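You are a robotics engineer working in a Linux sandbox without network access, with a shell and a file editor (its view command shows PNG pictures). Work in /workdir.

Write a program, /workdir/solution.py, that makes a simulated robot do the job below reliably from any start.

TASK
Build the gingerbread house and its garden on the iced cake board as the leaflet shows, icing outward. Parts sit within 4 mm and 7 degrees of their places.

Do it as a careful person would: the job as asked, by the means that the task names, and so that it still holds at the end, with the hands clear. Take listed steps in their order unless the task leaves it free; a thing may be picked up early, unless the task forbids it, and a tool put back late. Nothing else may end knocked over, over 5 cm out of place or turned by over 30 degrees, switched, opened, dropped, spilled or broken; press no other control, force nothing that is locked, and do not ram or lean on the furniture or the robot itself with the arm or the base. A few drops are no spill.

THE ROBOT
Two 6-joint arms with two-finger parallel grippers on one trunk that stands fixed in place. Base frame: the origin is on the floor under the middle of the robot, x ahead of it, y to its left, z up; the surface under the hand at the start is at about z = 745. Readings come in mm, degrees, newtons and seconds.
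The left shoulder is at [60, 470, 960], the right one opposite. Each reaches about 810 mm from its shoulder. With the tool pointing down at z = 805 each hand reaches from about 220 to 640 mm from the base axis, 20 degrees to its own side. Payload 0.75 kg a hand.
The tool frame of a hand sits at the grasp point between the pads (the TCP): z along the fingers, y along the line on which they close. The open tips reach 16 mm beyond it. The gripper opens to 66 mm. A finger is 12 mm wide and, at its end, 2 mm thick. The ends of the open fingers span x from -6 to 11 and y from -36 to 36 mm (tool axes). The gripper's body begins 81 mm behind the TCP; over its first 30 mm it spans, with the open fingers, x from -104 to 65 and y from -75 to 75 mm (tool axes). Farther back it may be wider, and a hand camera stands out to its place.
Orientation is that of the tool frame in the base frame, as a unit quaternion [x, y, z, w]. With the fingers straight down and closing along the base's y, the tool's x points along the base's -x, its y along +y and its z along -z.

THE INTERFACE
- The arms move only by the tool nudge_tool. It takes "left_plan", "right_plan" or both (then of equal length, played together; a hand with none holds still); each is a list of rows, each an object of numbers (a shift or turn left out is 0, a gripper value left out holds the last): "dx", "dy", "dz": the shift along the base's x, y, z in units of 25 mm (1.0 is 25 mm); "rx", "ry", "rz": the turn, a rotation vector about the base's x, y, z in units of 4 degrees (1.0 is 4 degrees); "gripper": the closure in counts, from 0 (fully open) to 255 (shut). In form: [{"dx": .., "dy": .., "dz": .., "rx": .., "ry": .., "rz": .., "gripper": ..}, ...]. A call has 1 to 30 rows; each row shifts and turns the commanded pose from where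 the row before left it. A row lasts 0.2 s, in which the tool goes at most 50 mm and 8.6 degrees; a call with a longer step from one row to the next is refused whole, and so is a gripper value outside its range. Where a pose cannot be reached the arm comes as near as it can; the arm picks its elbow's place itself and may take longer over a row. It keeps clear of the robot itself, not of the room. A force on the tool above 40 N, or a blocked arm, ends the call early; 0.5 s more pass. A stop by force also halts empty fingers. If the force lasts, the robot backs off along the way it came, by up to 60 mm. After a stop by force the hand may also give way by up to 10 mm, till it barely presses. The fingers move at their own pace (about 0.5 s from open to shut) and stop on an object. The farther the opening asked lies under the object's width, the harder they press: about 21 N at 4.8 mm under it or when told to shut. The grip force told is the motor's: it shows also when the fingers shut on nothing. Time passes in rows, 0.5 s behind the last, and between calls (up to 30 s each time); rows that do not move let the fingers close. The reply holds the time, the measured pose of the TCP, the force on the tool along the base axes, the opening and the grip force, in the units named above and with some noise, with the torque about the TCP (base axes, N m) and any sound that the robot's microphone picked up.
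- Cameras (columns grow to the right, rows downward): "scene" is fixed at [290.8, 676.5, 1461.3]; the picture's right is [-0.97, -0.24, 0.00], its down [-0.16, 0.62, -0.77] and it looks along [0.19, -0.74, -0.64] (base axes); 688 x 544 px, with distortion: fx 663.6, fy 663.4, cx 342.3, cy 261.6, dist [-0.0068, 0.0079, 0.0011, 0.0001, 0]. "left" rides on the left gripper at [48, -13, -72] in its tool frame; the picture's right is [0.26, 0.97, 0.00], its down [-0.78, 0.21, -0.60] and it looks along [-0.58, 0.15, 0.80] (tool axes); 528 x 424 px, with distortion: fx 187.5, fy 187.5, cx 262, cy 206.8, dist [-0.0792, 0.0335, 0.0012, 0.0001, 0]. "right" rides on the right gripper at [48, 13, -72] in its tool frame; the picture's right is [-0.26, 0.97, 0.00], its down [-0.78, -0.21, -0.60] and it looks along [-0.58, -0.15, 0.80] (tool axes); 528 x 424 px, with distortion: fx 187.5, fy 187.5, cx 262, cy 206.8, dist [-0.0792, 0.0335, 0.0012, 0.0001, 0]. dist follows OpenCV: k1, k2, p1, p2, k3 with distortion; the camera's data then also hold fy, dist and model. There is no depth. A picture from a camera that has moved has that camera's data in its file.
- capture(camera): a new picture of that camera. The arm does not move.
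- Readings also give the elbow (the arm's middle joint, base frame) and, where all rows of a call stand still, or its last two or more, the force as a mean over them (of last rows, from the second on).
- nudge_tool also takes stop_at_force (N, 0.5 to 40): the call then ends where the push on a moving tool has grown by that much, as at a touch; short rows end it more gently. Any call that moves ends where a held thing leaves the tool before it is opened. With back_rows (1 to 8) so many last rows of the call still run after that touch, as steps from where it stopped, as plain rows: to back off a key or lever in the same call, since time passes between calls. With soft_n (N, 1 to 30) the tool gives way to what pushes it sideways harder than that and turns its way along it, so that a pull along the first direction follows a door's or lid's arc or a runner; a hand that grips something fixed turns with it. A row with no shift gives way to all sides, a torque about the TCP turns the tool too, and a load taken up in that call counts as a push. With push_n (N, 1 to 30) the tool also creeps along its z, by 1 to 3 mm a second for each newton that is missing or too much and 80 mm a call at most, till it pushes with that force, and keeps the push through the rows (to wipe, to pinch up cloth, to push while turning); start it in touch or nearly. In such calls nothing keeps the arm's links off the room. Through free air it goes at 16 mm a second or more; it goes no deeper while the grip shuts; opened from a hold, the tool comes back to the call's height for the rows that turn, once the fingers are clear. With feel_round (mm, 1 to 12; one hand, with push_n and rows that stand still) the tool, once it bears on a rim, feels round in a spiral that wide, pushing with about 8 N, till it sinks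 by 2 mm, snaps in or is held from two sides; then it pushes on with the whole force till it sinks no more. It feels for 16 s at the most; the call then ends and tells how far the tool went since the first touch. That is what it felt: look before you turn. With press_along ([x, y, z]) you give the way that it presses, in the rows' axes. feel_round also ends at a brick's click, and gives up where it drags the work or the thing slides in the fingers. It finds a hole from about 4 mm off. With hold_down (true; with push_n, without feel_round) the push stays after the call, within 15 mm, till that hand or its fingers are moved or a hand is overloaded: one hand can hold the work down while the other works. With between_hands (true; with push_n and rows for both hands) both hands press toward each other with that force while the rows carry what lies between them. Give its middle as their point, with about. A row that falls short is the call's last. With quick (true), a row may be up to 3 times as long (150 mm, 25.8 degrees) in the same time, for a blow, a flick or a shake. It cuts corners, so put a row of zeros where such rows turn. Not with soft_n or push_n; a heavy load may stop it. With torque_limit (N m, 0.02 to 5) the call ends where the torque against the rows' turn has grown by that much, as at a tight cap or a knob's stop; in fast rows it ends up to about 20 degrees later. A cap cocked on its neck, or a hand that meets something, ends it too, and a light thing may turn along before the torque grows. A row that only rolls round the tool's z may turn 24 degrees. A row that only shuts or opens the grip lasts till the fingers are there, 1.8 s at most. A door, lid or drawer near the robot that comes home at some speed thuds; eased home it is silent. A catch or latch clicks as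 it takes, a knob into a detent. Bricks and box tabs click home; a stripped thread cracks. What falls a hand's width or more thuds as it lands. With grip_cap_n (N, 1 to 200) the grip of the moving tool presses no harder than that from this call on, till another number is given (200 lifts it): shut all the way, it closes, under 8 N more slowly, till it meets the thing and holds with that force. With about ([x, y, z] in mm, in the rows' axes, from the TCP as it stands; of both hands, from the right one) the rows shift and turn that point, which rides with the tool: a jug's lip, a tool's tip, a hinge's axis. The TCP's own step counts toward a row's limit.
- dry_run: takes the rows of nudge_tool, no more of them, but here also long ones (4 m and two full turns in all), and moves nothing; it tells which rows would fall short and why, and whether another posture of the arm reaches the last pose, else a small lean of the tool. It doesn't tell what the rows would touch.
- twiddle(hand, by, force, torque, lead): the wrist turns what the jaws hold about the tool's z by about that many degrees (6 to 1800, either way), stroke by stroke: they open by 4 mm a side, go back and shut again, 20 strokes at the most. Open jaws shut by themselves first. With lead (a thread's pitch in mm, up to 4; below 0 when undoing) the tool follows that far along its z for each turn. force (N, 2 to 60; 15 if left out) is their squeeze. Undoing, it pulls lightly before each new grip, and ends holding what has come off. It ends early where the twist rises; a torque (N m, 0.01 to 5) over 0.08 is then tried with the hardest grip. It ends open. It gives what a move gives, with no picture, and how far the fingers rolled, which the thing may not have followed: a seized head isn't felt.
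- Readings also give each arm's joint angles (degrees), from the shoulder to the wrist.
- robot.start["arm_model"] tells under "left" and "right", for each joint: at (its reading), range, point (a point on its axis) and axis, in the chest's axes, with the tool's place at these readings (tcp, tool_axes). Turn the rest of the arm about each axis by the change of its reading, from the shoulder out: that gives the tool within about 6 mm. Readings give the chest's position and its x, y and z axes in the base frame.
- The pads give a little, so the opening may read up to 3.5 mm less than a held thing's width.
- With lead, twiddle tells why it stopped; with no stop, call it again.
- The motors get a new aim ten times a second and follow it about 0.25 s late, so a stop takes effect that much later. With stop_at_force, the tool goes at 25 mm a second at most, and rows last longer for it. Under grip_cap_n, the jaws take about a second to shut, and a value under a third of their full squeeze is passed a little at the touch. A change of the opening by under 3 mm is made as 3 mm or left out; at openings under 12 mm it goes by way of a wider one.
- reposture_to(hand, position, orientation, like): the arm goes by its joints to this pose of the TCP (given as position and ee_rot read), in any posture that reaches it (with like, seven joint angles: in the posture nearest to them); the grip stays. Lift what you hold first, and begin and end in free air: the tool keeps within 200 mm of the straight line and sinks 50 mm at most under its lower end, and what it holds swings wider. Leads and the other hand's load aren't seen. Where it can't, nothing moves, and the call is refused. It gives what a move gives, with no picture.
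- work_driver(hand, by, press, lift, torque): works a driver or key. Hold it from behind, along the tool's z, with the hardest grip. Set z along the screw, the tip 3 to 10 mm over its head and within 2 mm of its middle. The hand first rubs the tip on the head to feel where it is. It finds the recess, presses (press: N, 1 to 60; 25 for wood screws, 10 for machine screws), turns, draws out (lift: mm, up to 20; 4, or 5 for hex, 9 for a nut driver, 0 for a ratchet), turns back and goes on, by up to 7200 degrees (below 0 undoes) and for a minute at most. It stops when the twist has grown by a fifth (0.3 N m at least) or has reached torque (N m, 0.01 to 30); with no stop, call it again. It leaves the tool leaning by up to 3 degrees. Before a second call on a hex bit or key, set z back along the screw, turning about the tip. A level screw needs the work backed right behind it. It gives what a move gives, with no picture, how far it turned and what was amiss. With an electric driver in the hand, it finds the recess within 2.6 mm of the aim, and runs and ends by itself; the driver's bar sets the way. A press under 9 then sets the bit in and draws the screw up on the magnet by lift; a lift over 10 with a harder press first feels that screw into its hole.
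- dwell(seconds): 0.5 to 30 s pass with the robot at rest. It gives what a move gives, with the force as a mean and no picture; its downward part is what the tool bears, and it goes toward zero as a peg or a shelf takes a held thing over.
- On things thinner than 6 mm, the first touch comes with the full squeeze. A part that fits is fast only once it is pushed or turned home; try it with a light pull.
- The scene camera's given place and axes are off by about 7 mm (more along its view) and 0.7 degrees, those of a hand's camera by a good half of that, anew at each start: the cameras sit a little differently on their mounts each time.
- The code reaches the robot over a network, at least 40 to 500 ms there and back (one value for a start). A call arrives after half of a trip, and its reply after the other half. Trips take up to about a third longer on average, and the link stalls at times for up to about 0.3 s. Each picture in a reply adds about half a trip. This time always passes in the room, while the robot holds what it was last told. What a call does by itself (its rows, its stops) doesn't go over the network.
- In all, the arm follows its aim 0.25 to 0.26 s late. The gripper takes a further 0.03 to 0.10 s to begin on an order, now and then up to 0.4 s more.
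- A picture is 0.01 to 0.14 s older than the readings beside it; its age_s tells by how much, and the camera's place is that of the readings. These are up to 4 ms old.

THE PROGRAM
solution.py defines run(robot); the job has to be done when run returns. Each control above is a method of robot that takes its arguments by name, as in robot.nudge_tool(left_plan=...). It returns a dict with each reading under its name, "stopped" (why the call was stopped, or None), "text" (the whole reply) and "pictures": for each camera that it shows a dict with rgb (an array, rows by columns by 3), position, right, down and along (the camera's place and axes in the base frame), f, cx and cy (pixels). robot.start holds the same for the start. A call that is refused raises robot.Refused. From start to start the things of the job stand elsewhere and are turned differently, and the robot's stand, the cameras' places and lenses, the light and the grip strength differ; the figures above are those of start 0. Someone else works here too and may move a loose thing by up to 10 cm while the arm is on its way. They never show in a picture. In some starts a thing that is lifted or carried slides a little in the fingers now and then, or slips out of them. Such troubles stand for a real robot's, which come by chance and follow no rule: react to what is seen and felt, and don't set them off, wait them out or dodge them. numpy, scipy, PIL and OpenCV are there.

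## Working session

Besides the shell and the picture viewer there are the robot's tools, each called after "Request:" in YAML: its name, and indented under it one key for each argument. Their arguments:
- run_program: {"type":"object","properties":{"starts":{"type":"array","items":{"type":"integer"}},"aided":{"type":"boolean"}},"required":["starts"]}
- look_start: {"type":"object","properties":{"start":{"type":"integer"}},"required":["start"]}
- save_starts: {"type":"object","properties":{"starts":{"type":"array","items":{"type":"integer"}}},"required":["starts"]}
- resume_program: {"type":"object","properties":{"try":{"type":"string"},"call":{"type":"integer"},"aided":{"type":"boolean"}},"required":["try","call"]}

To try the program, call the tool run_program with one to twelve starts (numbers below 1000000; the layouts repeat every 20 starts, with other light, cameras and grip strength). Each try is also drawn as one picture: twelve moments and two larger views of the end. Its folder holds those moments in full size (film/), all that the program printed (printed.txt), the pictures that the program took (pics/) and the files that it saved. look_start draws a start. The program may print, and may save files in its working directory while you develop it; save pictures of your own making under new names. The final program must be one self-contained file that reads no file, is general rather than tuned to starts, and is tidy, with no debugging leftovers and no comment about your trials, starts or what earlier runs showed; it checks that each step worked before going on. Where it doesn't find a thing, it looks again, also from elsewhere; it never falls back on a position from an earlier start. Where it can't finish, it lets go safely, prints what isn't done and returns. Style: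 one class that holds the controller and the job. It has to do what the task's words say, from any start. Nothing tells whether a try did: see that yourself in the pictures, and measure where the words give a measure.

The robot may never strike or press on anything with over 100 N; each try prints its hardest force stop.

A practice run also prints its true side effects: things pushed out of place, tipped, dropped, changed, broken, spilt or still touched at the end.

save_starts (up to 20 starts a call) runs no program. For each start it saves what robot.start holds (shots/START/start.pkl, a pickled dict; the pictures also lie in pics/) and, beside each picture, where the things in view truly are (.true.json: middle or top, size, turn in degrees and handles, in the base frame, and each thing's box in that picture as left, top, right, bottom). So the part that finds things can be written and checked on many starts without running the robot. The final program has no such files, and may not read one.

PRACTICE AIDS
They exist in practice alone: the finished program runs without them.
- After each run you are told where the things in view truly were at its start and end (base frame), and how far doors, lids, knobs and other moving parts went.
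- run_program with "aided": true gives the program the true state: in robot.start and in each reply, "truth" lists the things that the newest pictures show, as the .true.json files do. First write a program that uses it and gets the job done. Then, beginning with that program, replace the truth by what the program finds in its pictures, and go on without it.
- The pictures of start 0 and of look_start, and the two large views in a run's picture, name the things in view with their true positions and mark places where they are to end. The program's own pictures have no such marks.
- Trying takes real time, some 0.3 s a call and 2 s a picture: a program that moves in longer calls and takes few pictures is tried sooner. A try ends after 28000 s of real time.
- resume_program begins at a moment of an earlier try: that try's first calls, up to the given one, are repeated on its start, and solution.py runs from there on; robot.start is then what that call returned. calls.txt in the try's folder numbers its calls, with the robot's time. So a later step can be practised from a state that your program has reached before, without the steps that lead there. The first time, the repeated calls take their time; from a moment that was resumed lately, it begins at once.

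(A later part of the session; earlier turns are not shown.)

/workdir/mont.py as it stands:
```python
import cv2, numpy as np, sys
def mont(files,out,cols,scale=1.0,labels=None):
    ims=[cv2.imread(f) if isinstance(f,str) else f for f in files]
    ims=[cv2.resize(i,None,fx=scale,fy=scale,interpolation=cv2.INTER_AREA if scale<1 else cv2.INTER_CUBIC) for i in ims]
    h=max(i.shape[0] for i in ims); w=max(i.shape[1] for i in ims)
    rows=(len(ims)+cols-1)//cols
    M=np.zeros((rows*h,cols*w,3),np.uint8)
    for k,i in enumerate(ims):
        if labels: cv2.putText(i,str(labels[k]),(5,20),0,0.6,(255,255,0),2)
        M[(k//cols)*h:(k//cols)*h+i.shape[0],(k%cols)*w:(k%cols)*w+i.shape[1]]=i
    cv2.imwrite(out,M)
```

```bash
cd /workdir; cat src/a_geom.py src/b_shapes.py src/bb_parts.py src/c_vision.py
```

```text
"""Builds the gingerbread house and its garden on the iced cake board."""
import itertools
from types import SimpleNamespace as Record

import cv2
import numpy as np
from scipy.spatial.transform import Rotation

# Lengths are in mm and angles in radians. A pose is a 4 x 4 matrix.
DEG = np.pi / 180
X, Y, Z = np.eye(3)
TABLE = 745.0
HANDS = ("left", "right")


# ---------------------------------------------------------------- poses

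def unit(v):
    return v / np.maximum(np.linalg.norm(v, axis=-1, keepdims=True), 1e-12)


def wrap(angle):
    return (angle + np.pi) % (2 * np.pi) - np.pi


def rot(vector):
    return cv2.Rodrigues(np.asarray(vector, float))[0]


def rotvec(R):
    return Rotation.from_matrix(R).as_rotvec()


def pose(p=(0, 0, 0), R=None):
    T = np.eye(4)
    T[:3, 3] = p
    if R is not None:
        T[:3, :3] = R
    return T


def flat(x, y, yaw, z=TABLE):
    return pose((x, y, z), rot(Z * yaw))


def yaw_of(T):
    return np.arctan2(T[1, 0], T[0, 0])


def inv(T):
    return pose(-T[:3, :3].T @ T[:3, 3], T[:3, :3].T)


def apply(T, points):
    return np.asarray(points, float) @ T[:3, :3].T + T[:3, 3]


def shifted(T, by):
    return pose(T[:3, 3] + by, T[:3, :3])


def nudged(T, step):
    """The pose shifted and turned by a six-vector given in its own axes."""
    return T @ pose(step[:3], rot(step[3:]))


def offset(A, B):
    """The six-vector that nudges A to B."""
    D = inv(A) @ B
    return np.r_[D[:3, 3], rotvec(D[:3, :3])]


def apart(A, B):
    step = offset(A, B)
    return np.linalg.norm(step[:3]), np.linalg.norm(step[3:])


def between(A, B, share):
    return nudged(A, offset(A, B) * share)


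# ---------------------------------------------------------------- arm kinematics

UPPER, ELBOW_BEND, FORE, HAND = np.hypot(300, 60), np.arctan2(60, 300), 300.0, 200.0
SHOULDER = {"left": np.array([60, 470, 960.0]), "right": np.array([60, -470, 960.0])}
JOINT_SIGN = {"left": np.array([-1, 1, 1, -1, 1, -1.0]), "right": np.ones(6)}


def chain(hand, q):
    """Tool pose, and a point and the axis of each joint."""
    R1 = rot(Z * q[0])
    R3 = R1 @ rot(Y * (q[1] + q[2]))
    R4 = R3 @ rot(Z * q[3])
    R = R4 @ rot(Y * q[4]) @ rot(Z * q[5])
    shoulder = SHOULDER[hand]
    elbow = shoulder + R1 @ rot(Y * (q[1] + ELBOW_BEND)) @ Z * UPPER
    wrist = elbow + R3[:, 2] * FORE
    points = np.array([shoulder, shoulder, elbow, wrist, wrist, wrist])
    axes = np.array([Z, R1[:, 1], R1[:, 1], R3[:, 2], R4[:, 1], R[:, 2]])
    return pose(wrist + R[:, 2] * HAND, R), points, axes


def forward(hand, q):
    return chain(hand, q)[0]


def inverse(hand, T, flip=False):
    """Joint angles for a tool pose, or None beyond reach."""
    w = T[:3, 3] - T[:3, 2] * HAND - SHOULDER[hand]
    cosine = (w @ w - UPPER ** 2 - FORE ** 2) / (2 * UPPER * FORE)
    if abs(cosine) > 1:
        return None
    bend, heading = np.arccos(cosine), np.arctan2(w[1], w[0])
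    lean = np.arctan2(np.hypot(w[0], w[1]), w[2]) - np.arctan2(FORE * np.sin(bend), UPPER + FORE * cosine)
    M = (rot(Z * heading) @ rot(Y * (lean + bend))).T @ T[:3, :3]
    s = -1 if flip else 1
    return np.array([heading, lean - ELBOW_BEND, bend + ELBOW_BEND, np.arctan2(s * M[1, 2], s * M[0, 2]),
                     s * np.arccos(np.clip(M[2, 2], -1, 1)), np.arctan2(s * M[2, 1], -s * M[2, 0])])


# ---------------------------------------------------------------- shapes
# A shape is made of slabs (extruded outlines), rods (capsules) and marks (outlines drawn on a face).

def loop_edges(loops):
    a = np.concatenate(loops)
    b = np.concatenate([np.roll(loop, -1, 0) for loop in loops])
    return a, b


def wound(loop, sense):
    loop = np.array(loop, float)
    a, b = loop_edges([loop])
    return loop if sense * np.sum(a[:, 0] * b[:, 1] - a[:, 1] * b[:, 0]) > 0 else loop[::-1]


def slab(outline, low, high, colour, holes=(), T=np.eye(4), side=None):
    """An outline in the xy plane of T, extruded from low to high; side is the colour of its rim."""
    loops = [wound(outline, 1)] + [wound(hole, -1) for hole in holes]
    a, b = loop_edges(loops)
    starts = np.cumsum([0] + [len(loop) for loop in loops])
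    before = np.concatenate([s + np.roll(np.arange(len(loop)), 1) for s, loop in zip(starts, loops)])
    along = unit(b - a)
    return Record(a=a, b=b, before=before, normal=np.c_[along[:, 1], -along[:, 0], np.zeros(len(a))], low=low, high=high,
                  box=(np.r_[a.min(0), low], np.r_[a.max(0), high]), T=T, Ti=inv(T), colour=colour, side=side or colour)


def mark(outline, level, facing, colour, T=np.eye(4)):
    a, b = loop_edges([wound(outline, 1)])
    return Record(a=a, b=b, level=level, facing=facing, colour=colour, T=T, Ti=inv(T))


def rod(a, b, radius, colour, ends=True):
    return Record(a=np.array(a, float), b=np.array(b, float), radius=radius, colour=colour, ends=ends)


def shape(slabs=(), rods=(), marks=()):
    corners = [apply(s.T, list(itertools.product(*zip(*s.box)))) for s in slabs]
    corners += [np.array([r.a - r.radius, r.a + r.radius, r.b - r.radius, r.b + r.radius]) for r in rods]
    corners = np.concatenate(corners)
    return Record(slabs=slabs, rods=rods, marks=marks, box=(corners.min(0), corners.max(0)),
                  rod_a=np.array([r.a for r in rods]), rod_b=np.array([r.b for r in rods]),
                  rod_radius=np.array([r.radius for r in rods]))


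def rectangle(x0, x1, y0, y1):
    return [(x0, y0), (x1, y0), (x1, y1), (x0, y1)]


def circle(x, y, radius, n=12):
    angles = np.arange(n) * 2 * np.pi / n
    return np.c_[x + radius * np.cos(angles), y + radius * np.sin(angles)]


def mirrored(half):
    """A symmetric outline from its right half."""
    return list(half) + [(-x, y) for x, y in reversed(half) if x != 0]


def in_outline(s, p):
    x, y = p[:, :1], p[:, 1:2]
    dy = s.b[:, 1] - s.a[:, 1]
    crossing = s.a[:, 0] + (y - s.a[:, 1]) * (s.b[:, 0] - s.a[:, 0]) / np.where(dy == 0, 1e-9, dy)
    return np.sum(((s.a[:, 1] > y) != (s.b[:, 1] > y)) & (x < crossing), 1) % 2 == 1


def box_span(box, origin, d):
    d = np.where(np.abs(d) < 1e-9, 1e-9, d)
    t0, t1 = (box[0] - origin) / d, (box[1] - origin) / d
    return np.maximum(np.minimum(t0, t1).max(1), 0), np.maximum(t0, t1).min(1)


def cast_slab(s, origin, d):
    origin, d = apply(s.Ti, origin), d @ s.T[:3, :3]
    depth = np.full(len(d), np.inf)
    near, far = box_span(s.box, origin, d)
    hit = np.flatnonzero(near < far)
    if len(hit):
        d, near, far = d[hit], near[hit], far[hit]
        edge, gap = s.b - s.a, s.a - origin[:2]
        det = d[:, :1] * edge[:, 1] - d[:, 1:2] * edge[:, 0]
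        det = np.where(np.abs(det) < 1e-12, 1e-12, det)
        t = (gap[:, 0] * edge[:, 1] - gap[:, 1] * edge[:, 0]) / det
        share = (gap[:, 0] * d[:, 1:2] - gap[:, 1] * d[:, :1]) / det
        t = np.where((share >= 0) & (share <= 1) & (t >= near[:, None] - 1e-6) & (t <= far[:, None]), t, np.inf).min(1)
        depth[hit] = np.where(in_outline(s, origin + d * (near + 1e-6)[:, None]), near, t)
    return depth


def cast(form, origin, d):
    """How far unit rays from origin go before they meet the shape, all in its own axes."""
    depth = np.full(len(d), np.inf)
    near, far = box_span(form.box, origin, d)
    hit = np.flatnonzero(near < far)
    if not len(hit):
        return depth
    d = d[hit]
    for s in form.slabs:
        depth[hit] = np.minimum(depth[hit], cast_slab(s, origin, d))
    if form.rods:
        a, e = form.rod_a - origin, form.rod_b - form.rod_a
        da, de = d @ a.T, d @ e.T
        aa, ae, ee = np.sum(a * a, 1), np.sum(a * e, 1), np.sum(e * e, 1)
        share = np.clip((da * de - ae) / np.maximum(ee - de * de, 1e-9), 0, 1)
        t = da + share * de
        room = form.rod_radius ** 2 - (aa + 2 * share * ae + share ** 2 * ee - t * t)
        t = np.where((room > 0) & (t > 0), t - np.sqrt(np.abs(room)), np.inf)
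        depth[hit] = np.minimum(depth[hit], t.min(1))
    return depth


def segment_distance(p, a, b):
    """Distances of points (rows) to segments (columns)."""
    e = b - a
    ee = np.maximum(np.sum(e * e, 1), 1e-9)
    along = p @ e.T - np.sum(a * e, 1)
    share = np.clip(along / ee, 0, 1)
    square = np.sum(p * p, 1)[:, None] - 2 * p @ a.T + np.sum(a * a, 1) - 2 * share * along + share ** 2 * ee
    return np.sqrt(np.maximum(square, 0))


def distance(form, points, within=np.inf):
    """Distances of points to the shape, negative inside; exact up to within."""
    result = np.linalg.norm(np.maximum(np.maximum(form.box[0] - points, points - form.box[1]), 0), axis=1)
    near = np.flatnonzero(result < within)
    if not len(near):
        return result
    points, best = points[near], np.full(len(near), np.inf)
    for s in form.slabs:
        p = apply(s.Ti, points)
        across = segment_distance(p[:, :2], s.a, s.b).min(1) * np.where(in_outline(s, p), -1, 1)
        along = np.maximum(s.low - p[:, 2], p[:, 2] - s.high)
        best = np.minimum(best, np.hypot(np.maximum(across, 0), np.maximum(along, 0)) + np.minimum(np.maximum(across, along), 0))
    if form.rods:
        best = np.minimum(best, (segment_distance(points, form.rod_a, form.rod_b) - form.rod_radius).min(1))
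    result[near] = best
    return result


def outline(form, eye):
    """The shape's outlines as seen from eye: rows of segment start, end and outward direction, and their colours."""
    rows, colours = [], []

    def add(T, a, b, out, colour):
        rows.append(np.stack([apply(T, a), apply(T, b), np.broadcast_to(out, a.shape) @ T[:3, :3].T], 1))
        colours.append(np.broadcast_to(colour, len(a)))

    def lifted(points, z):
        return np.c_[points, np.full(len(points), z)]

    for s in form.slabs:
        e = apply(s.Ti, eye)
        front = np.sum((e[:2] - s.a) * s.normal[:, :2], 1) > 0
        for level, up in ((s.low, -1), (s.high, 1)):
            face = (e[2] - level) * up > 0
            rim = front != face
            add(s.T, lifted(s.a[rim], level), lifted(s.b[rim], level), s.normal[rim] + up * Z, s.colour if face else s.side)
            if face and s.side != s.colour:
                add(s.T, lifted(s.a[front], level), lifted(s.b[front], level), s.normal[front] - up * Z, s.colour)
        turn = (front != front[s.before]) & (np.cross(s.normal[s.before], s.normal)[:, 2] > 0)
        add(s.T, lifted(s.a[turn], s.low), lifted(s.a[turn], s.high), (s.normal + s.normal[s.before])[turn], s.side)
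    for m in form.marks:
        if unit(apply(m.Ti, eye) - np.r_[m.a.mean(0), m.level])[2] * m.facing > 0.2:
            along = unit(m.b - m.a)
            add(m.T, lifted(m.a, m.level), lifted(m.b, m.level), lifted(np.c_[along[:, 1], -along[:, 0]], 0), m.colour)
    for r in form.rods:
        axis = unit(r.b - r.a + 1e-6)
        angles = np.linspace(0, np.pi, 7 if r.ends else 2)[:, None]
        ring = []
        for centre, sense in ((r.b, 1), (r.a, -1)):
            sight = eye - centre
            lean = min(r.radius / np.linalg.norm(sight), 0.9)
            sight = unit(sight)
            side = unit(np.cross(axis, sight))
            spokes = sense * (np.cos(angles) * side + np.sin(angles) * np.cross(sight, side))
            ring.append(np.stack([centre + r.radius * (spokes * np.sqrt(1 - lean ** 2) + sight * lean), spokes], 1))
        ring = np.concatenate(ring)
        pairs = np.stack([ring[:, 0], np.roll(ring[:, 0], -1, 0), ring[:, 1] + np.roll(ring[:, 1], -1, 0)], 1)
        rows.append(pairs if r.ends else pairs[1::2])
        colours.append(np.broadcast_to(r.colour, len(rows[-1])))
    return np.concatenate(rows), np.concatenate(colours)


COLOURS = {
    "icing": ((0.2, -0.2, 5.25), (0.07, 0.05, 0.17), (-0.2, 0)),
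    "rim": ((1.1, 0.0, 3.5), (0.3, 0.15, 0.3), (0, 0)),
    "pink": ((0.95, -0.1, 4.55), (0.2, 0.1, 0.3), (-0.5, 0)),
    "green": ((-0.2, -0.65, 4.4), (0.12, 0.2, 0.4), (0, 0)),
    "yellow": ((0.33, -0.95, 4.8), (0.1, 0.22, 0.3), (0, 0)),
    "hole": ((0.5, -0.2, 3.4), (0.35, 0.2, 0.5), (0, 0)),
}
def board_shape(P):
    rods = []
    for s in (-1, 1):
        for t in (-1, 1):
            rods.append(rod((s*P['wx']+t*P['wg'], P['wy']-P['wl'], P['wz']), (s*P['wx']+t*P['wg'], P['wy']+P['wl'], P['wz']), P['wr'], "pink"))
            rods.append(rod((s*P['wx']-P['sl'], P['wy']+t*P['sy'], P['sz']), (s*P['wx']+P['sl'], P['wy']+t*P['sy'], P['sz']), P['sr'], "pink"))
            rods.append(rod((s*P['tx']+t*P['te'], P['ty']-P['tel'], P['tez']), (s*P['tx']+t*P['te'], P['ty']+P['tel'], P['tez']), P['ter'], "green"))
            for u in (-1, 1):
                rods.append(rod((s*P['tx']+t*P['t0'], P['ty']+u*P['tg'], P['tz']), (s*P['tx']+t*P['t1'], P['ty']+u*P['tg'], P['tz']), P['tr'], "green"))
    for x, colour in ((-P['rx'], "pink"), (0, "yellow"), (P['rx'], "green")):
        ring = np.c_[circle(x, P['ry'], P['rR'], 14), np.full(14, P['rz'])]
        rods += [rod(a, b, P['rr'], colour, False) for a, b in zip(ring, np.roll(ring, 1, 0))]
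    return shape([slab(rectangle(-155, 155, -P['h'], P['h']), -P['th'], 0, "icing", side="rim")], rods,
                 [mark(circle(s*P['hx'], P['hy'], P['hr']), 0, 1, "hole") for s in (-1, 1)])
BP={'wx': 46, 'wg': 6.95, 'wy': 32, 'wl': 28.7, 'wz': 3.0, 'wr': 3.7, 'sl': 4.9, 'sy': 64.5, 'sz': 2.8, 'sr': 3.55, 'tx': 115, 'ty': -20, 'te': 33.5, 'tel': 5.0, 'tez': 2.2, 'ter': 3.4, 't0': 14.15, 't1': 24.9, 'tg': 6.9, 'tz': 2.2, 'tr': 3.45, 'rx': 70, 'ry': -84, 'rR': 15.33, 'rz': 2.6, 'rr': 2.65, 'h': 108, 'th': 13, 'hx': 40, 'hy': -48, 'hr': 2.4}
# ---------------------------------------------------------------- cameras

def camera_pose(picture):
    u, _, vt = np.linalg.svd(np.array([picture["right"], picture["down"], picture["along"]], float).T)
    return pose(picture["position"], u @ vt)


def make_view(picture):
    K = np.array([[picture["f"], 0, picture["cx"]], [0, picture.get("fy", picture["f"]), picture["cy"]], [0, 0, 1.0]])
    return Record(rgb=np.asarray(picture["rgb"], np.float32), K=K, dist=np.array(picture.get("dist", np.zeros(5)), float),
                  T=camera_pose(picture))


def to_pixels(view, c):
    """Pixels of points given in the camera's axes; those out of the lens's field land far outside."""
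    depth = np.maximum(c[:, 2], 1e-6)
    x, y = c[:, 0] / depth, c[:, 1] / depth
    r = np.minimum(x * x + y * y, 9.0)
    k1, k2, p1, p2, k3 = view.dist
    gain = 1 + r * (k1 + r * (k2 + r * k3))
    u = x * gain + 2 * p1 * x * y + p2 * (r + 2 * x * x)
    v = y * gain + p1 * (r + 2 * y * y) + 2 * p2 * x * y
    return np.clip(np.stack([u * view.K[0, 0] + view.K[0, 2], v * view.K[1, 1] + view.K[1, 2]], 1), -2e4, 2e4)


def project(view, points):
    return to_pixels(view, apply(inv(view.T), np.reshape(points, (-1, 3))))


def rays(view, pixels):
    pixels = np.asarray(pixels, float).reshape(-1, 1, 2)
    n = cv2.undistortPointsIter(pixels, view.K, view.dist, None, None, (1, 12, 0)).reshape(-1, 2)
    return unit(np.c_[n, np.ones(len(n))]) @ view.T[:3, :3].T


def on_level(view, pixels, z):
    d = rays(view, pixels)
    return view.T[:3, 3] + d * ((z - view.T[2, 3]) / np.minimum(d[:, 2], -1e-3))[:, None]


def inside(view, pixels, margin=2):
    h, w = view.rgb.shape[:2]
    u, v = pixels[..., 0], pixels[..., 1]
    return (u >= margin) & (v >= margin) & (u <= w - 1 - margin) & (v <= h - 1 - margin)


def lookup(image, pixels):
    """Values of an image at an array of pixels, interpolated."""
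    maps = pixels.reshape(-1, 2).astype(np.float32)
    padded = np.zeros((-(-max(len(maps), 1) // 512) * 512, 2), np.float32)
    padded[:len(maps)] = maps
    values = cv2.remap(image, padded.reshape(-1, 512, 2), None, cv2.INTER_LINEAR, borderMode=cv2.BORDER_REPLICATE)
    return values.reshape((-1,) + image.shape[2:])[:len(maps)].reshape(pixels.shape[:-1] + image.shape[2:])
```

```bash
cd /workdir; cat src/d_fit.py dev.py shapefit.py
```

```text
# ---------------------------------------------------------------- fitting shapes to pictures
# A frame is a pose relative to its parent, with what was believed of it before (prior, spread).
# A body is a frame with a shape; a view hangs on a frame too.

def frame(T, sigma, parent=None, **more):
    return Record(T=T, prior=T, spread=np.diag(np.square(sigma)), parent=parent, **more)


def world(f):
    return f.T if f.parent is None else world(f.parent) @ f.T


def lineage(f):
    return [] if f is None else [f] + lineage(f.parent)


def tone(rgb):
    """Redness, blueness and brightness, as logarithms."""
    log = np.log(rgb + 10)
    return np.stack([log[..., 0] - log[..., 1], log[..., 2] - log[..., 1], log.mean(-1)], -1)


def unlike(tones, colour):
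    """How many deviations the tones lie from a colour."""
    mean, deviation, slope = COLOURS[colour]
    d = tones - np.array(mean, np.float32)
    return np.sqrt(((d[..., 0] - slope[0] * d[..., 2]) / deviation[0]) ** 2
                   + ((d[..., 1] - slope[1] * d[..., 0]) / deviation[1]) ** 2 + (d[..., 2] / deviation[2]) ** 2)


def likeness(view, colour, blur=0):
    """A map of how well each pixel has the colour, from 0 to 1."""
    maps = view.__dict__.setdefault("maps", {})
    if "tone" not in maps:
        maps["tone"] = tone(cv2.GaussianBlur(view.rgb, (0, 0), 0.7))
    if (colour, blur) not in maps:
        maps[colour, blur] = (cv2.GaussianBlur(likeness(view, colour), (0, 0), blur) if blur
                              else np.clip((3.8 - unlike(maps["tone"], colour)) / 1.6, 0, 1).astype(np.float32))
    return maps[colour, blur]


def first_hit(view, bodies, d):
    """Depth and index of the body that each ray from the camera meets first."""
    depths = np.full((len(bodies) + 1, len(d)), 1e9)
    for row, body in zip(depths, bodies):
        T = world(body)
        row[:] = cast(body.form, apply(inv(T), view.T[:3, 3]), d @ T[:3, :3])
    return depths.min(0), depths.argmin(0)


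def visible_edges(view, body, scene, spacing=3.5):
    """Points on the body's outline that the view should show against another colour."""
    T = world(body)
    eye = apply(inv(T), view.T[:3, 3])
    rows, colours = outline(body.form, eye)
    length = np.linalg.norm(rows[:, 1] - rows[:, 0], axis=1)
    counts = np.ceil(length / 0.8).astype(int)
    which = np.repeat(np.arange(len(rows)), counts)
    share = (np.arange(len(which)) - np.repeat(np.cumsum(counts) - counts, counts) + 0.5) / counts[which]
    along = unit(rows[:, 1] - rows[:, 0])[which]
    points = rows[which, 0] + along * (share * length[which])[:, None]
    uv = project(view, apply(T, points))
    tangent = project(view, apply(T, points + along * 0.1)) - uv
    scale = np.linalg.norm(tangent, axis=1) * 10
    run = np.cumsum(np.where(inside(view, uv, 4), scale * (length / np.maximum(counts, 1))[which], 0))
    corner = np.minimum(share, 1 - share) * length[which] * scale
    keep = np.flatnonzero((np.diff(run // spacing, prepend=0) > 0) & ((corner > 1.2) | (length[which] < 6)))
    points, uv, which, along = points[keep], uv[keep], which[keep], along[keep]
    out = np.cross(along, points - eye)
    out = unit(out * np.sign(np.sum(out * rows[which, 2], 1))[:, None])
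    normal = unit(tangent[keep])[:, ::-1] * [1, -1]
    normal *= np.sign(np.sum(normal * (project(view, apply(T, points + out * 0.1)) - uv), 1))[:, None]
    colours, reach = colours[which], np.linalg.norm(points - eye, axis=1)
    keep = cast(body.form, eye, unit(points + out * 0.15 - eye)) > reach - 2.5
    others = [b for b in scene if b is not body]
    if others and keep.any():
        depth, hit = first_hit(view, others, rays(view, np.concatenate([uv + 3 * normal, uv - 2.5 * normal])))
        behind = np.array([b.colour for b in others] + [""])[hit[:len(uv)]]
        keep &= (depth[:len(uv)] > reach - 3) & (depth[len(uv):] > reach - 3)
        keep &= (behind != colours) | (depth[:len(uv)] < reach + 1) & (colours != body.colour)
    return Record(view=view, body=body, points=points[keep], out=out[keep], uv=uv[keep], normal=normal[keep], colours=colours[keep])


def measure_edges(edges, reach):
    """Looks along each outline point's normal for the step out of its colour."""
    view, steps = edges.view, np.arange(-2 * reach - 4, 2 * reach + 5) / 2
    line = edges.uv[:, None] + steps[:, None] * edges.normal[:, None]
    aside = edges.normal[:, None, ::-1] * [0.8, -0.8]
    profile = (lookup(view.rgb, line + aside) + lookup(view.rgb, line - aside)) / 2
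    tones = tone(profile)
    slope = np.linalg.norm(profile[:, 2:] - profile[:, :-2], axis=2)
    off = np.zeros(tones.shape[:2], np.float32)
    for colour in np.unique(edges.colours):
        off[edges.colours == colour] = unlike(tones[edges.colours == colour], colour)
    inner, outer = off[:, 1:-7], off[:, 7:-1]
    contrast = np.linalg.norm((tones[:, 7:-1] - tones[:, 1:-7]) * np.float32([2, 2, 1]), axis=2)
    before, peak, after = slope[:, 2:-4], slope[:, 3:-3], slope[:, 4:-2]
    merit = (np.clip((4.6 - inner) / 1.5, 0, 1) * np.clip((outer - inner + 0.3) / 1.2, 0, 1) * np.clip((contrast - 0.07) / 0.2, 0, 1)
             * (peak >= before) * (peak > after) * inside(view, line[:, 4:-4]))
    strength = np.sqrt(peak / np.maximum((peak * (merit > 0)).max(1, keepdims=True), 1e-6))
    best = np.argmax(merit * strength * np.exp(-np.square(steps[4:-4] / reach)), 1)
    rows = np.arange(len(best))
    b, p, a = before[rows, best], peak[rows, best], after[rows, best]
    shift = steps[4:-4][best] + 0.25 * (a - b) / np.maximum(2 * p - a - b, 1e-6)
    edges.merit = merit[rows, best]
    edges.found = edges.uv + np.where(edges.merit > 0, shift, 0)[:, None] * edges.normal
    return edges


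def misses(edges):
    """How far each found edge lies from the outline (pixels), and how that changes as the point moves."""
    view = edges.view
    p = apply(world(edges.body), edges.points)
    uv = np.split(project(view, np.concatenate([p, p + X * 0.05, p + Y * 0.05, p + Z * 0.05])), 4)
    gradient = np.stack([np.sum((moved - uv[0]) * edges.normal, 1) * 20 for moved in uv[1:]], 1)
    return np.sum((edges.found - uv[0]) * edges.normal, 1), gradient, p


def adjust(groups, free, tolerance):
    """One robust least-squares step of the free frames; gives their joint covariance."""
    H, g = np.zeros((6 * len(free),) * 2), np.zeros(6 * len(free))
    for k, f in enumerate(free):
        block = slice(6 * k, 6 * k + 6)
        H[block, block] = np.linalg.inv(f.spread + np.eye(6) * 1e-12)
        g[block] = H[block, block] @ offset(f.T, f.prior)
    for edges in groups:
        miss, gradient, p = misses(edges)
        J = np.zeros((len(p), len(g)))
        for k, f in enumerate(free):
            sign = any(f is x for x in lineage(edges.body)) - any(f is x for x in lineage(edges.view.frame))
            if sign:
                T = world(f)
                J[:, 6 * k:6 * k + 6] = sign * np.c_[gradient @ T[:3, :3], np.cross(p - T[:3, 3], gradient) @ T[:3, :3]]
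        weight = edges.merit / (1 + (miss / tolerance) ** 2) ** 2 / (1.2 * tolerance) ** 2
        H += J.T @ (J * weight[:, None])
        g += J.T @ (miss * weight)
    covariance = np.linalg.inv(H)
    for f, step in zip(free, (covariance @ g).reshape(-1, 6)):
        f.T = nudged(f.T, step)
    for edges in groups:
        edges.view.T = world(edges.view.frame)
    return covariance


def fit(views, bodies, scene, free, reaches=(8, 4, 2.5)):
    """Moves the free frames till the bodies' outlines lie on the views' edges."""
    for reach in reaches:
        for view in views:
            view.T = world(view.frame)
        groups = [visible_edges(view, body, scene, 3.5 if reach < 5 else 5) for view in views for body in bodies]
        groups = [measure_edges(edges, reach) for edges in groups if len(edges.uv)]
        for share in (0.8, 0.5, 0.35, 0.3):
            covariance = adjust(groups, free, max(reach * share, 0.8))
    for edges in groups:
        edges.good = (edges.merit > 0.2) & (np.abs(misses(edges)[0]) < 1.3)
    return Record(groups=groups, covariance=covariance, free=free)


def support(result, body=None, view=None):
    """How many outline points were found where the fit has them, and what share of all that is."""
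    good = [e.good for e in result.groups if (body is None or e.body is body) and (view is None or e.view is view)]
    good = np.concatenate(good + [np.zeros(0, bool)])
    return int(good.sum()), good.sum() / max(len(good), 1)


def agreement(groups, f, steps, blur):
    """For each trial nudge of frame f: how well the outlines then part their colours from the rest."""
    T = world(f)
    R = Rotation.from_rotvec(steps[:, 3:]).as_matrix()
    total = np.zeros(len(steps))
    for edges in groups:
        view = edges.view
        sign = any(f is x for x in lineage(edges.body)) - any(f is x for x in lineage(view.frame))
        if not sign:
            continue
        p = apply(inv(T) @ world(edges.body), edges.points)
        p = p @ R.transpose(0, 2, 1) + steps[:, None, :3] if sign > 0 else (p - steps[:, None, :3]) @ R
        uv = to_pixels(view, apply(inv(view.T) @ T, p.reshape(-1, 3))).reshape(len(steps), -1, 2)
        for colour in np.unique(edges.colours):
            pick = edges.colours == colour
            image, step = likeness(view, colour, blur), edges.normal[pick] * (blur + 0.7)
            total += np.sum((lookup(image, uv[:, pick] - step) - lookup(image, uv[:, pick] + step)) * inside(view, uv[:, pick]), 1)
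    return total


def search(views, bodies, scene, f, spread=None, blurs=(7, 5, 3.5, 2.5, 1.5), count=400, seed=0):
    """Moves frame f to where the bodies' colours fit best, by ever narrower random trials."""
    for view in views:
        view.T = world(view.frame)
    groups = [visible_edges(view, body, scene, 9) for view in views for body in bodies]
    groups = [edges for edges in groups if len(edges.uv)]
    rng = np.random.default_rng(seed)
    prior = f.spread if spread is None else spread
    precision = np.linalg.inv(prior + np.eye(6) * 1e-12)
    steps, spread = np.zeros((1, 6)), prior
    for blur in blurs:
        root = np.linalg.cholesky(spread + np.eye(6) * 1e-14)
        steps = np.r_[steps, steps[rng.integers(len(steps), size=count)] + rng.standard_normal((count, 6)) @ root.T]
        score = agreement(groups, f, steps, blur) - 0.1 * np.sum(steps @ precision * steps, 1)
        steps = steps[np.argsort(-score)[:12]]
        spread = 0.2 * spread + 0.25 * np.cov(steps.T)
    f.T = nudged(f.T, steps[0])
    for view in views:
        view.T = world(view.frame)


import glob, pickle, json, os, sys
def _load(parts):
    for f in parts: exec(compile(open(f).read(),f,'exec'),globals())
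_load([f for f in sorted(glob.glob('/workdir/src/*.py'))])
np.set_printoptions(precision=2,suppress=True,linewidth=190)
def draw(view,bodies,s=2,col=(0,255,255),pts=None):
    "bodies: list of (form,T)"
    im=cv2.resize(view.rgb[...,::-1].clip(0,255).astype('uint8'),None,fx=s,fy=s,interpolation=cv2.INTER_CUBIC)
    for form,T in bodies:
        e=apply(inv(T),view.T[:3,3]); rows,_=outline(form,e)
        for a,b,_ in rows:
            n=int(np.linalg.norm(b-a)/1.0)+2; P=apply(T,np.linspace(a,b,n)); d=P-view.T[:3,3]; L=np.linalg.norm(d,axis=1); d/=L[:,None]
            ok=np.ones(n,bool)
            for f2,T2 in bodies: ok&=cast(f2,apply(inv(T2),view.T[:3,3]),d@T2[:3,:3])>L-3
            uv=project(view,P); ok&=inside(view,uv,0)
            for u in ((uv[ok]+.5)*s-.5).round().astype(int): im[min(u[1],im.shape[0]-1),min(u[0],im.shape[1]-1)]=col
    if pts is not None:
        for u in ((pts+.5)*s-.5).round().astype(int): cv2.circle(im,tuple(map(int,u)),1,(255,0,0),-1)
    return im
def shots(run,cam=None):
    "list of (view, reply-with-readings, tag) from an exploration log"
    out=[]; last=None
    for t,o in pickle.load(open(f'/workdir/runs/{run}/log.pkl','rb')):
        if 'time_s' in o: last=o
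        for c,p in o['pictures'].items():
            if cam in(None,c): v=make_view(p); v.cam=c; v.read=last; v.tag=t; v.truth=o.get('truth'); out.append(v)
    return out
from mont import mont
from dev import *
def shape_step(items,build,P,keys,sig=3.0,tol=0.8,reaches=(4,2.5)):
    """items: list of (views, bodies, scene, free, {name:[bodies]}); build(P)->{name:form}"""
    forms=build(P); alts=[build({**P,k:P[k]+0.02}) for k in keys]
    H=np.eye(len(keys))/sig**2; g=np.zeros(len(keys)); tot=[]
    for views,bodies,scene,free,names in items:
        for n,bs in names.items():
            for b in bs: b.form=forms[n]; b.key=n
        r=fit(views,bodies,scene,free,reaches); Js=[];Jp=[];M=[];W=[]
        for e in r.groups:
            miss,grad,p=misses(e); T=world(e.body); eye=apply(inv(T),e.view.T[:3,3])
            J=np.zeros((len(p),len(keys)))
            if hasattr(e.body,'key'):
                rows,_=outline(e.body.form,eye); w=segment_distance(e.points,rows[:,0],rows[:,1]).argmin(1)
                d=rows[w,1]-rows[w,0]; sh=np.sum((e.points-rows[w,0])*d,1)/np.maximum(np.sum(d*d,1),1e-9)
                for k,a in enumerate(alts):
                    r2,_=outline(a[e.body.key],eye)
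                    if r2.shape!=rows.shape: continue
                    dd=(r2-rows)[w]; dp=(dd[:,0]*(1-sh[:,None])+dd[:,1]*sh[:,None])/0.02
                    dp[np.abs(dp).max(1)>8]=0
                    J[:,k]=np.sum((dp@T[:3,:3].T)*grad,1)
            Q=np.zeros((len(p),6*len(free)))
            for k,f in enumerate(free):
                sign=any(f is x for x in lineage(e.body))-any(f is x for x in lineage(e.view.frame)); Tf=world(f)
                Q[:,6*k:6*k+6]=sign*np.c_[grad@Tf[:3,:3],np.cross(p-Tf[:3,3],grad)@Tf[:3,:3]]
            Js.append(J);Jp.append(Q);M.append(miss);W.append(e.merit/(1+(miss/tol)**2)**2)
        Js,Jp,M,W=map(np.concatenate,(Js,Jp,M,W))
        A=Jp.T@(Jp*W[:,None]); 
        for k,f in enumerate(free): A[6*k:6*k+6,6*k:6*k+6]+=np.linalg.inv(f.spread+np.eye(6)*1e-12)
        Bm=Jp.T@(Js*W[:,None]); Ai=np.linalg.inv(A)
        H+=Js.T@(Js*W[:,None])-Bm.T@Ai@Bm; g+=Js.T@(M*W)
        tot.append((support(r)[1],np.median(np.abs(M[W>0]))))
    d=np.linalg.solve(H,g)
    for k,x in zip(keys,d): P[k]=P[k]+x
    return np.mean(tot,0),np.sqrt(np.diag(np.linalg.inv(H)))
```

```bash
cd /workdir; cat solution.py; cat lib.py mont.py t3.py
```

```text
"""Builds the gingerbread house and its garden on the iced cake board."""
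import itertools
from types import SimpleNamespace as Record

import cv2
import numpy as np
from scipy.spatial.transform import Rotation

# Lengths are in mm and angles in radians. A pose is a 4 x 4 matrix.
DEG = np.pi / 180
X, Y, Z = np.eye(3)
TABLE = 745.0
HANDS = ("left", "right")


# ---------------------------------------------------------------- poses

def unit(v):
    return v / np.maximum(np.linalg.norm(v, axis=-1, keepdims=True), 1e-12)


def wrap(angle):
    return (angle + np.pi) % (2 * np.pi) - np.pi


def rot(vector):
    return cv2.Rodrigues(np.asarray(vector, float))[0]


def rotvec(R):
    return Rotation.from_matrix(R).as_rotvec()


def pose(p=(0, 0, 0), R=None):
    T = np.eye(4)
    T[:3, 3] = p
    if R is not None:
        T[:3, :3] = R
    return T


def flat(x, y, yaw, z=TABLE):
    return pose((x, y, z), rot(Z * yaw))


def yaw_of(T):
    return np.arctan2(T[1, 0], T[0, 0])


def inv(T):
    return pose(-T[:3, :3].T @ T[:3, 3], T[:3, :3].T)


def apply(T, points):
    return np.asarray(points, float) @ T[:3, :3].T + T[:3, 3]


def shifted(T, by):
    return pose(T[:3, 3] + by, T[:3, :3])


def nudged(T, step):
    """The pose shifted and turned by a six-vector given in its own axes."""
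    return T @ pose(step[:3], rot(step[3:]))


def offset(A, B):
    """The six-vector that nudges A to B."""
    D = inv(A) @ B
    return np.r_[D[:3, 3], rotvec(D[:3, :3])]


def apart(A, B):
    step = offset(A, B)
    return np.linalg.norm(step[:3]), np.linalg.norm(step[3:])


def between(A, B, share):
    return nudged(A, offset(A, B) * share)


# ---------------------------------------------------------------- arm kinematics

UPPER, ELBOW_BEND, FORE, HAND = np.hypot(300, 60), np.arctan2(60, 300), 300.0, 200.0
SHOULDER = {"left": np.array([60, 470, 960.0]), "right": np.array([60, -470, 960.0])}
JOINT_SIGN = {"left": np.array([-1, 1, 1, -1, 1, -1.0]), "right": np.ones(6)}


def chain(hand, q):
    """Tool pose, and a point and the axis of each joint."""
    R1 = rot(Z * q[0])
    R3 = R1 @ rot(Y * (q[1] + q[2]))
    R4 = R3 @ rot(Z * q[3])
    R = R4 @ rot(Y * q[4]) @ rot(Z * q[5])
    shoulder = SHOULDER[hand]
    elbow = shoulder + R1 @ rot(Y * (q[1] + ELBOW_BEND)) @ Z * UPPER
    wrist = elbow + R3[:, 2] * FORE
    points = np.array([shoulder, shoulder, elbow, wrist, wrist, wrist])
    axes = np.array([Z, R1[:, 1], R1[:, 1], R3[:, 2], R4[:, 1], R[:, 2]])
    return pose(wrist + R[:, 2] * HAND, R), points, axes


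def forward(hand, q):
    return chain(hand, q)[0]


def inverse(hand, T, flip=False):
    """Joint angles for a tool pose, or None beyond reach."""
    w = T[:3, 3] - T[:3, 2] * HAND - SHOULDER[hand]
    cosine = (w @ w - UPPER ** 2 - FORE ** 2) / (2 * UPPER * FORE)
    if abs(cosine) > 1:
        return None
    bend, heading = np.arccos(cosine), np.arctan2(w[1], w[0])
    lean = np.arctan2(np.hypot(w[0], w[1]), w[2]) - np.arctan2(FORE * np.sin(bend), UPPER + FORE * cosine)
    M = (rot(Z * heading) @ rot(Y * (lean + bend))).T @ T[:3, :3]
    s = -1 if flip else 1
    return np.array([heading, lean - ELBOW_BEND, bend + ELBOW_BEND, np.arctan2(s * M[1, 2], s * M[0, 2]),
                     s * np.arccos(np.clip(M[2, 2], -1, 1)), np.arctan2(s * M[2, 1], -s * M[2, 0])])


import numpy as np, pickle, cv2
from scipy.spatial.transform import Rotation as Rot
class Ex:
    def __init__(s,robot):
        s.r=robot; s.last=robot.start; s.log=[]; s.n=0
        s.cmd={h:s.pose(h) for h in('left','right')}
    def pose(s,h):
        return np.array(s.last[h+'_position'],float),Rot.from_quat(s.last[h+'_ee_rot']).as_matrix()
    def note(s,tag,o):
        s.last={**s.last,**o}
        s.log.append((tag,{k:v for k,v in o.items()}))
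    def go(s,h,p,R=None,grip=None,v=30,w=6,**kw):
        p0,R0=s.cmd[h]; R=R0 if R is None else R; p=np.array(p,float)
        rv=Rot.from_matrix(R@R0.T).as_rotvec(degrees=True)
        n=int(max(1,np.ceil(np.linalg.norm(p-p0)/v),np.ceil(np.linalg.norm(rv)/w)))
        d=(p-p0)/n/25; q=rv/n/4
        row=dict(dx=d[0],dy=d[1],dz=d[2],rx=q[0],ry=q[1],rz=q[2]); row={k:float(x) for k,x in row.items()}
        if grip is not None: row['gripper']=grip
        while n>0:
            o=s.r.nudge_tool(**{h+'_plan':[row]*min(n,30)},**kw); n-=30
            s.note('go',o)
        s.cmd[h]=(p,R); pm,Rm=s.pose(h)
        print(h,'t',o['time_s'],'cmd',p.round(1),'err',(pm-p).round(1),Rot.from_matrix(Rm@R.T).as_rotvec(degrees=True).round(1),'F',o[h+'_contact_force'],'gap',o[h+'_finger_gap'],o['stopped'],list(o['pictures']))
        return o
    def cap(s,c,tag=''):
        o=s.r.capture(camera=c); s.note('cap:'+c+':'+tag,o); return o
    def save(s):
        pickle.dump(s.log,open('log.pkl','wb'))
def ori(head=0,tilt=0,roll=0):
    "tool leaning outward by tilt toward heading head; roll about tool z"
    R0=np.diag([-1.,1,-1])
    return Rot.from_euler('z',head,degrees=True).as_matrix()@Rot.from_euler('y',-tilt,degrees=True).as_matrix()@R0@Rot.from_euler('z',roll,degrees=True).as_matrix()
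def joints(h,o,near=None):
    q=np.delete(o[h+'_joint angles'],2)*JOINT_SIGN[h]*DEG; q0=q.copy()
    T,P,A=chain(h,q); R=Rotation.from_quat(o[h+'_ee_rot']).as_matrix()
    Jp=np.cross(A,T[:3,3]-P).T; Je=np.cross(A,P[2]-P).T*[1,1,0,0,0,0]
    J=np.r_[Jp/.05,Je/.1,A.T/(.04*DEG),np.eye(6)/(.04*DEG)]
    r=np.r_[(o[h+'_position']-T[:3,3])/.05,(o[h+'_elbow']-P[2])/.1,rotvec(R@T[:3,:3].T)/(.04*DEG),np.zeros(6)]
    return q+np.linalg.lstsq(J,r,rcond=None)[0]
def run(robot):
    e=Ex(robot); D=[]; yaw=robot.start['truth'][0]['yaw']; b=np.array(robot.start['truth'][0]['centre'])
    import builtins; out=[]; global print; print=lambda *a: out.append(a)
    def rowto(h,T):
        p0,R0=e.cmd[h]; e.cmd[h]=(T[:3,3].copy(),T[:3,:3].copy())
        return dict(zip('dx dy dz rx ry rz'.split(),map(float,np.r_[(T[:3,3]-p0)/25,rotvec(T[:3,:3]@R0.T)/DEG/4])))
    def mv(h,qs,tag):
        o=robot.nudge_tool(**{h+'_plan':[rowto(h,forward(h,q)) for q in qs]}); e.last=o
        D.append((tag,h,o['time_s'],qs[-1].copy(),joints(h,o),o[h+'_contact_force'],o[h+'_position']))
    def sync(h,p,R):
        o=robot.reposture_to(hand=h,position=[float(x) for x in p],orientation=[float(x) for x in Rotation.from_matrix(R).as_quat()]); e.last=o; e.cmd[h]=(np.array(p,float),R)
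        out.append(o['text']); q=inverse(h,pose(p,R)); D.append(('sync',h,o['time_s'],q.copy(),joints(h,o),o[h+'_contact_force'],o[h+'_position'])); return q
    if yaw==2:   # small steps, all joints at once
        e.go('left',[350,450,1020]); h='right'; q=sync(h,[470,-100,930],ori(40,20))
        q=q+3*DEG; mv(h,[q-2*DEG,q-DEG,q],'in')
        for step,n in((.1,30),(.2,15),(.04,30)):
            for k in range(n): q=q+step*DEG; mv(h,[q],'s%g'%step)
        q=q-6*DEG; mv(h,[q+4*DEG,q+2*DEG,q],'in')
        for step,n in((-.1,30),(-.2,15),(-.04,30)):
            for k in range(n): q=q+step*DEG; mv(h,[q],'s%g'%step)
    elif yaw in(8,104):  # hysteresis over postures
        rng=np.random.default_rng(int(yaw)); h='right' if yaw==8 else 'left'; o='left' if yaw==8 else 'right'; sg=1 if yaw==8 else -1
        e.go(o,[300,500*sg,1020]); q=sync(h,[450,-250*sg,1020],ori(30*sg,0))
        for k in range(16):
            while 1:
                hd=rng.uniform(0,50); r=rng.uniform(330,680); T=pose(SHOULDER[h]+[r*np.cos(hd*DEG),sg*r*np.sin(hd*DEG),rng.uniform(0,60)],ori(sg*hd+rng.uniform(-60,60),rng.uniform(0,50),rng.uniform(-60,60)))
                q1=inverse(h,T)
                if q1 is not None and q1[2]>35*DEG and q1[4]>20*DEG and T[0,3]<660 and abs(q1[5])<2.5: break
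            n=int(np.ceil(max(np.abs(q1-q).max()/DEG/3,2)))
            path=list(np.linspace(q,q1,n+1)[1:]); q=q1
            while path: mv(h,path[:30],'far'); path=path[30:]
            s=rng.choice([-1,1],6); s[1]=-1
            for sign,n in((1,2),(1,5),(-1,2),(-1,5)):
                d=s*sign*DEG*np.array([1,4 if n==2 else 1,2.5 if n==2 else 1,2,2,2]); mv(h,[q+d*(i+1)/n for i in range(n)],'h%d'%n); q=q+d
    else:  # pictures of the grippers
        for h,o,sg in(('right','left',1),('left','right',-1)):
            e.go(o,[300,450*sg,1020],ori())
            u=unit((b-SHOULDER[h])*[1,1,0]); hd=np.arctan2(u[1],u[0])/DEG
            e.go(h,b-u*70+Z*200,ori(hd,5)); e.cap(h,'board')
            e.go(h,b-u*60+Z*90,ori(hd,5))
            for g in (0,80,160,220,255):
                e.go(h,e.cmd[h][0],grip=g); e.go(h,e.cmd[h][0]); e.cap(h,'fing')
            e.go(h,b-u*70+Z*200,ori(hd,5,50*sg),grip=0); e.cap(h,'board')
            e.go(h,b-u*20+Z*200,ori(hd,30,-50*sg),grip=0); e.cap(h,'board')
        e.go('left',[400,260,1000],ori(-40,0)); 
        e.go('right',[400,-20,930],ori(75,55))
        e.go('left',[430,130,930],ori(-45,0))
        for r in(-135,-90,-45,0,45,90,135):
            e.go('left',[430,130,930],ori(-45,0,r),w=8); e.cap('right','hand')
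        e.save()
    pickle.dump((D,out),open('D.pkl','wb'))
import cv2, numpy as np, json, pickle
from scipy.spatial.transform import Rotation as Rot
class Cam:
    def __init__(s,d):
        s.p=np.array(d['position'],float); R=np.array([d['right'],d['down'],d['along']],float).T
        u,_,vt=np.linalg.svd(R); s.R=u@vt
        s.K=np.array([[d['f'],0,d['cx']],[0,d.get('fy',d['f']),d['cy']],[0,0,1.]]); s.D=np.array(d['dist'],float)
    def proj(s,P):
        P=np.asarray(P,float).reshape(-1,3); c=(P-s.p)@s.R
        x=c[:,0]/c[:,2]; y=c[:,1]/c[:,2]; r=x*x+y*y; k1,k2,p1,p2,k3=s.D
        g=1+k1*r+k2*r*r+k3*r**3
        return np.stack([s.K[0,0]*(x*g+2*p1*x*y+p2*(r+2*x*x))+s.K[0,2], s.K[1,1]*(y*g+p1*(r+2*y*y)+2*p2*x*y)+s.K[1,2]],1)
    def ray(s,uv):
        uv=np.asarray(uv,float).reshape(-1,1,2)
        n=cv2.undistortPointsIter(uv,s.K,s.D,None,None,(3,40,1e-9)).reshape(-1,2)
        return np.c_[n,np.ones(len(n))]@s.R.T
    def onz(s,uv,z):
        r=s.ray(uv); return s.p+r*((z-s.p[2])/r[:,2])[:,None]
def load(f):
    return cv2.imread(f+'.png'),Cam(json.load(open(f+'.json')))
def truth(s): return json.load(open(f'/workdir/shots/{s}/pics/000_scene.true.json'))['things']
import cv2, numpy as np, sys
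def mont(files,out,cols,scale=1.0,labels=None):
    ims=[cv2.imread(f) if isinstance(f,str) else f for f in files]
    ims=[cv2.resize(i,None,fx=scale,fy=scale,interpolation=cv2.INTER_AREA if scale<1 else cv2.INTER_CUBIC) for i in ims]
    h=max(i.shape[0] for i in ims); w=max(i.shape[1] for i in ims)
    rows=(len(ims)+cols-1)//cols
    M=np.zeros((rows*h,cols*w,3),np.uint8)
    for k,i in enumerate(ims):
        if labels: cv2.putText(i,str(labels[k]),(5,20),0,0.6,(255,255,0),2)
        M[(k//cols)*h:(k//cols)*h+i.shape[0],(k%cols)*w:(k%cols)*w+i.shape[1]]=i
    cv2.imwrite(out,M)
from dev import *
from scipy.optimize import least_squares
D=pickle.load(open('poses.pkl','rb'))
for s in(9,6,12):
  for h in HANDS:
    d=[x for x in D if x[0]==s and x[1]==h]
    Q=[];Tr=[]
    for x in d:
        T=pose(x[2][h+'_position'],Rotation.from_quat(x[2][h+'_ee_rot']).as_matrix()); Q.append(inverse(h,T)); Tr.append(T)
    M=inv(Tr[0])@d[0][3]
    def res(p,show=False):
        r=[]
        for q,x in zip(Q,d):
            T,P,A=chain(h,q); c=T[:3,3]-T[:3,2]*110
            g=np.array([A[j]@np.cross(c-P[j],-Z) for j in range(6)])/500
            Tt=forward(h,q+p[:6]*DEG+g*p[6:12]*DEG); C=nudged(Tt@M,np.r_[p[12:15],p[15:18]*DEG])
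            B=nudged(x[5],np.r_[p[18:21],0,0,p[21]*DEG]); meas=B@inv(x[5])@x[4]
            e=offset(Tt,meas@inv(nudged(M,np.r_[p[12:15],p[15:18]*DEG]))); r.append(np.r_[e[:3],e[3:]/DEG*3])
        if show: print((np.array(r)/[1,1,1,3,3,3]).std(0))
        return np.r_[np.ravel(r),p/np.r_[[4]*6,[2]*6,[4]*3,[.5]*3,.5,.5,2,.4]*.7]
    o=least_squares(res,np.zeros(22)); print(s,h,'off',o.x[:6],'sag',o.x[6:12],'mount',o.x[12:18],'B',o.x[18:]); res(o.x,True)
```

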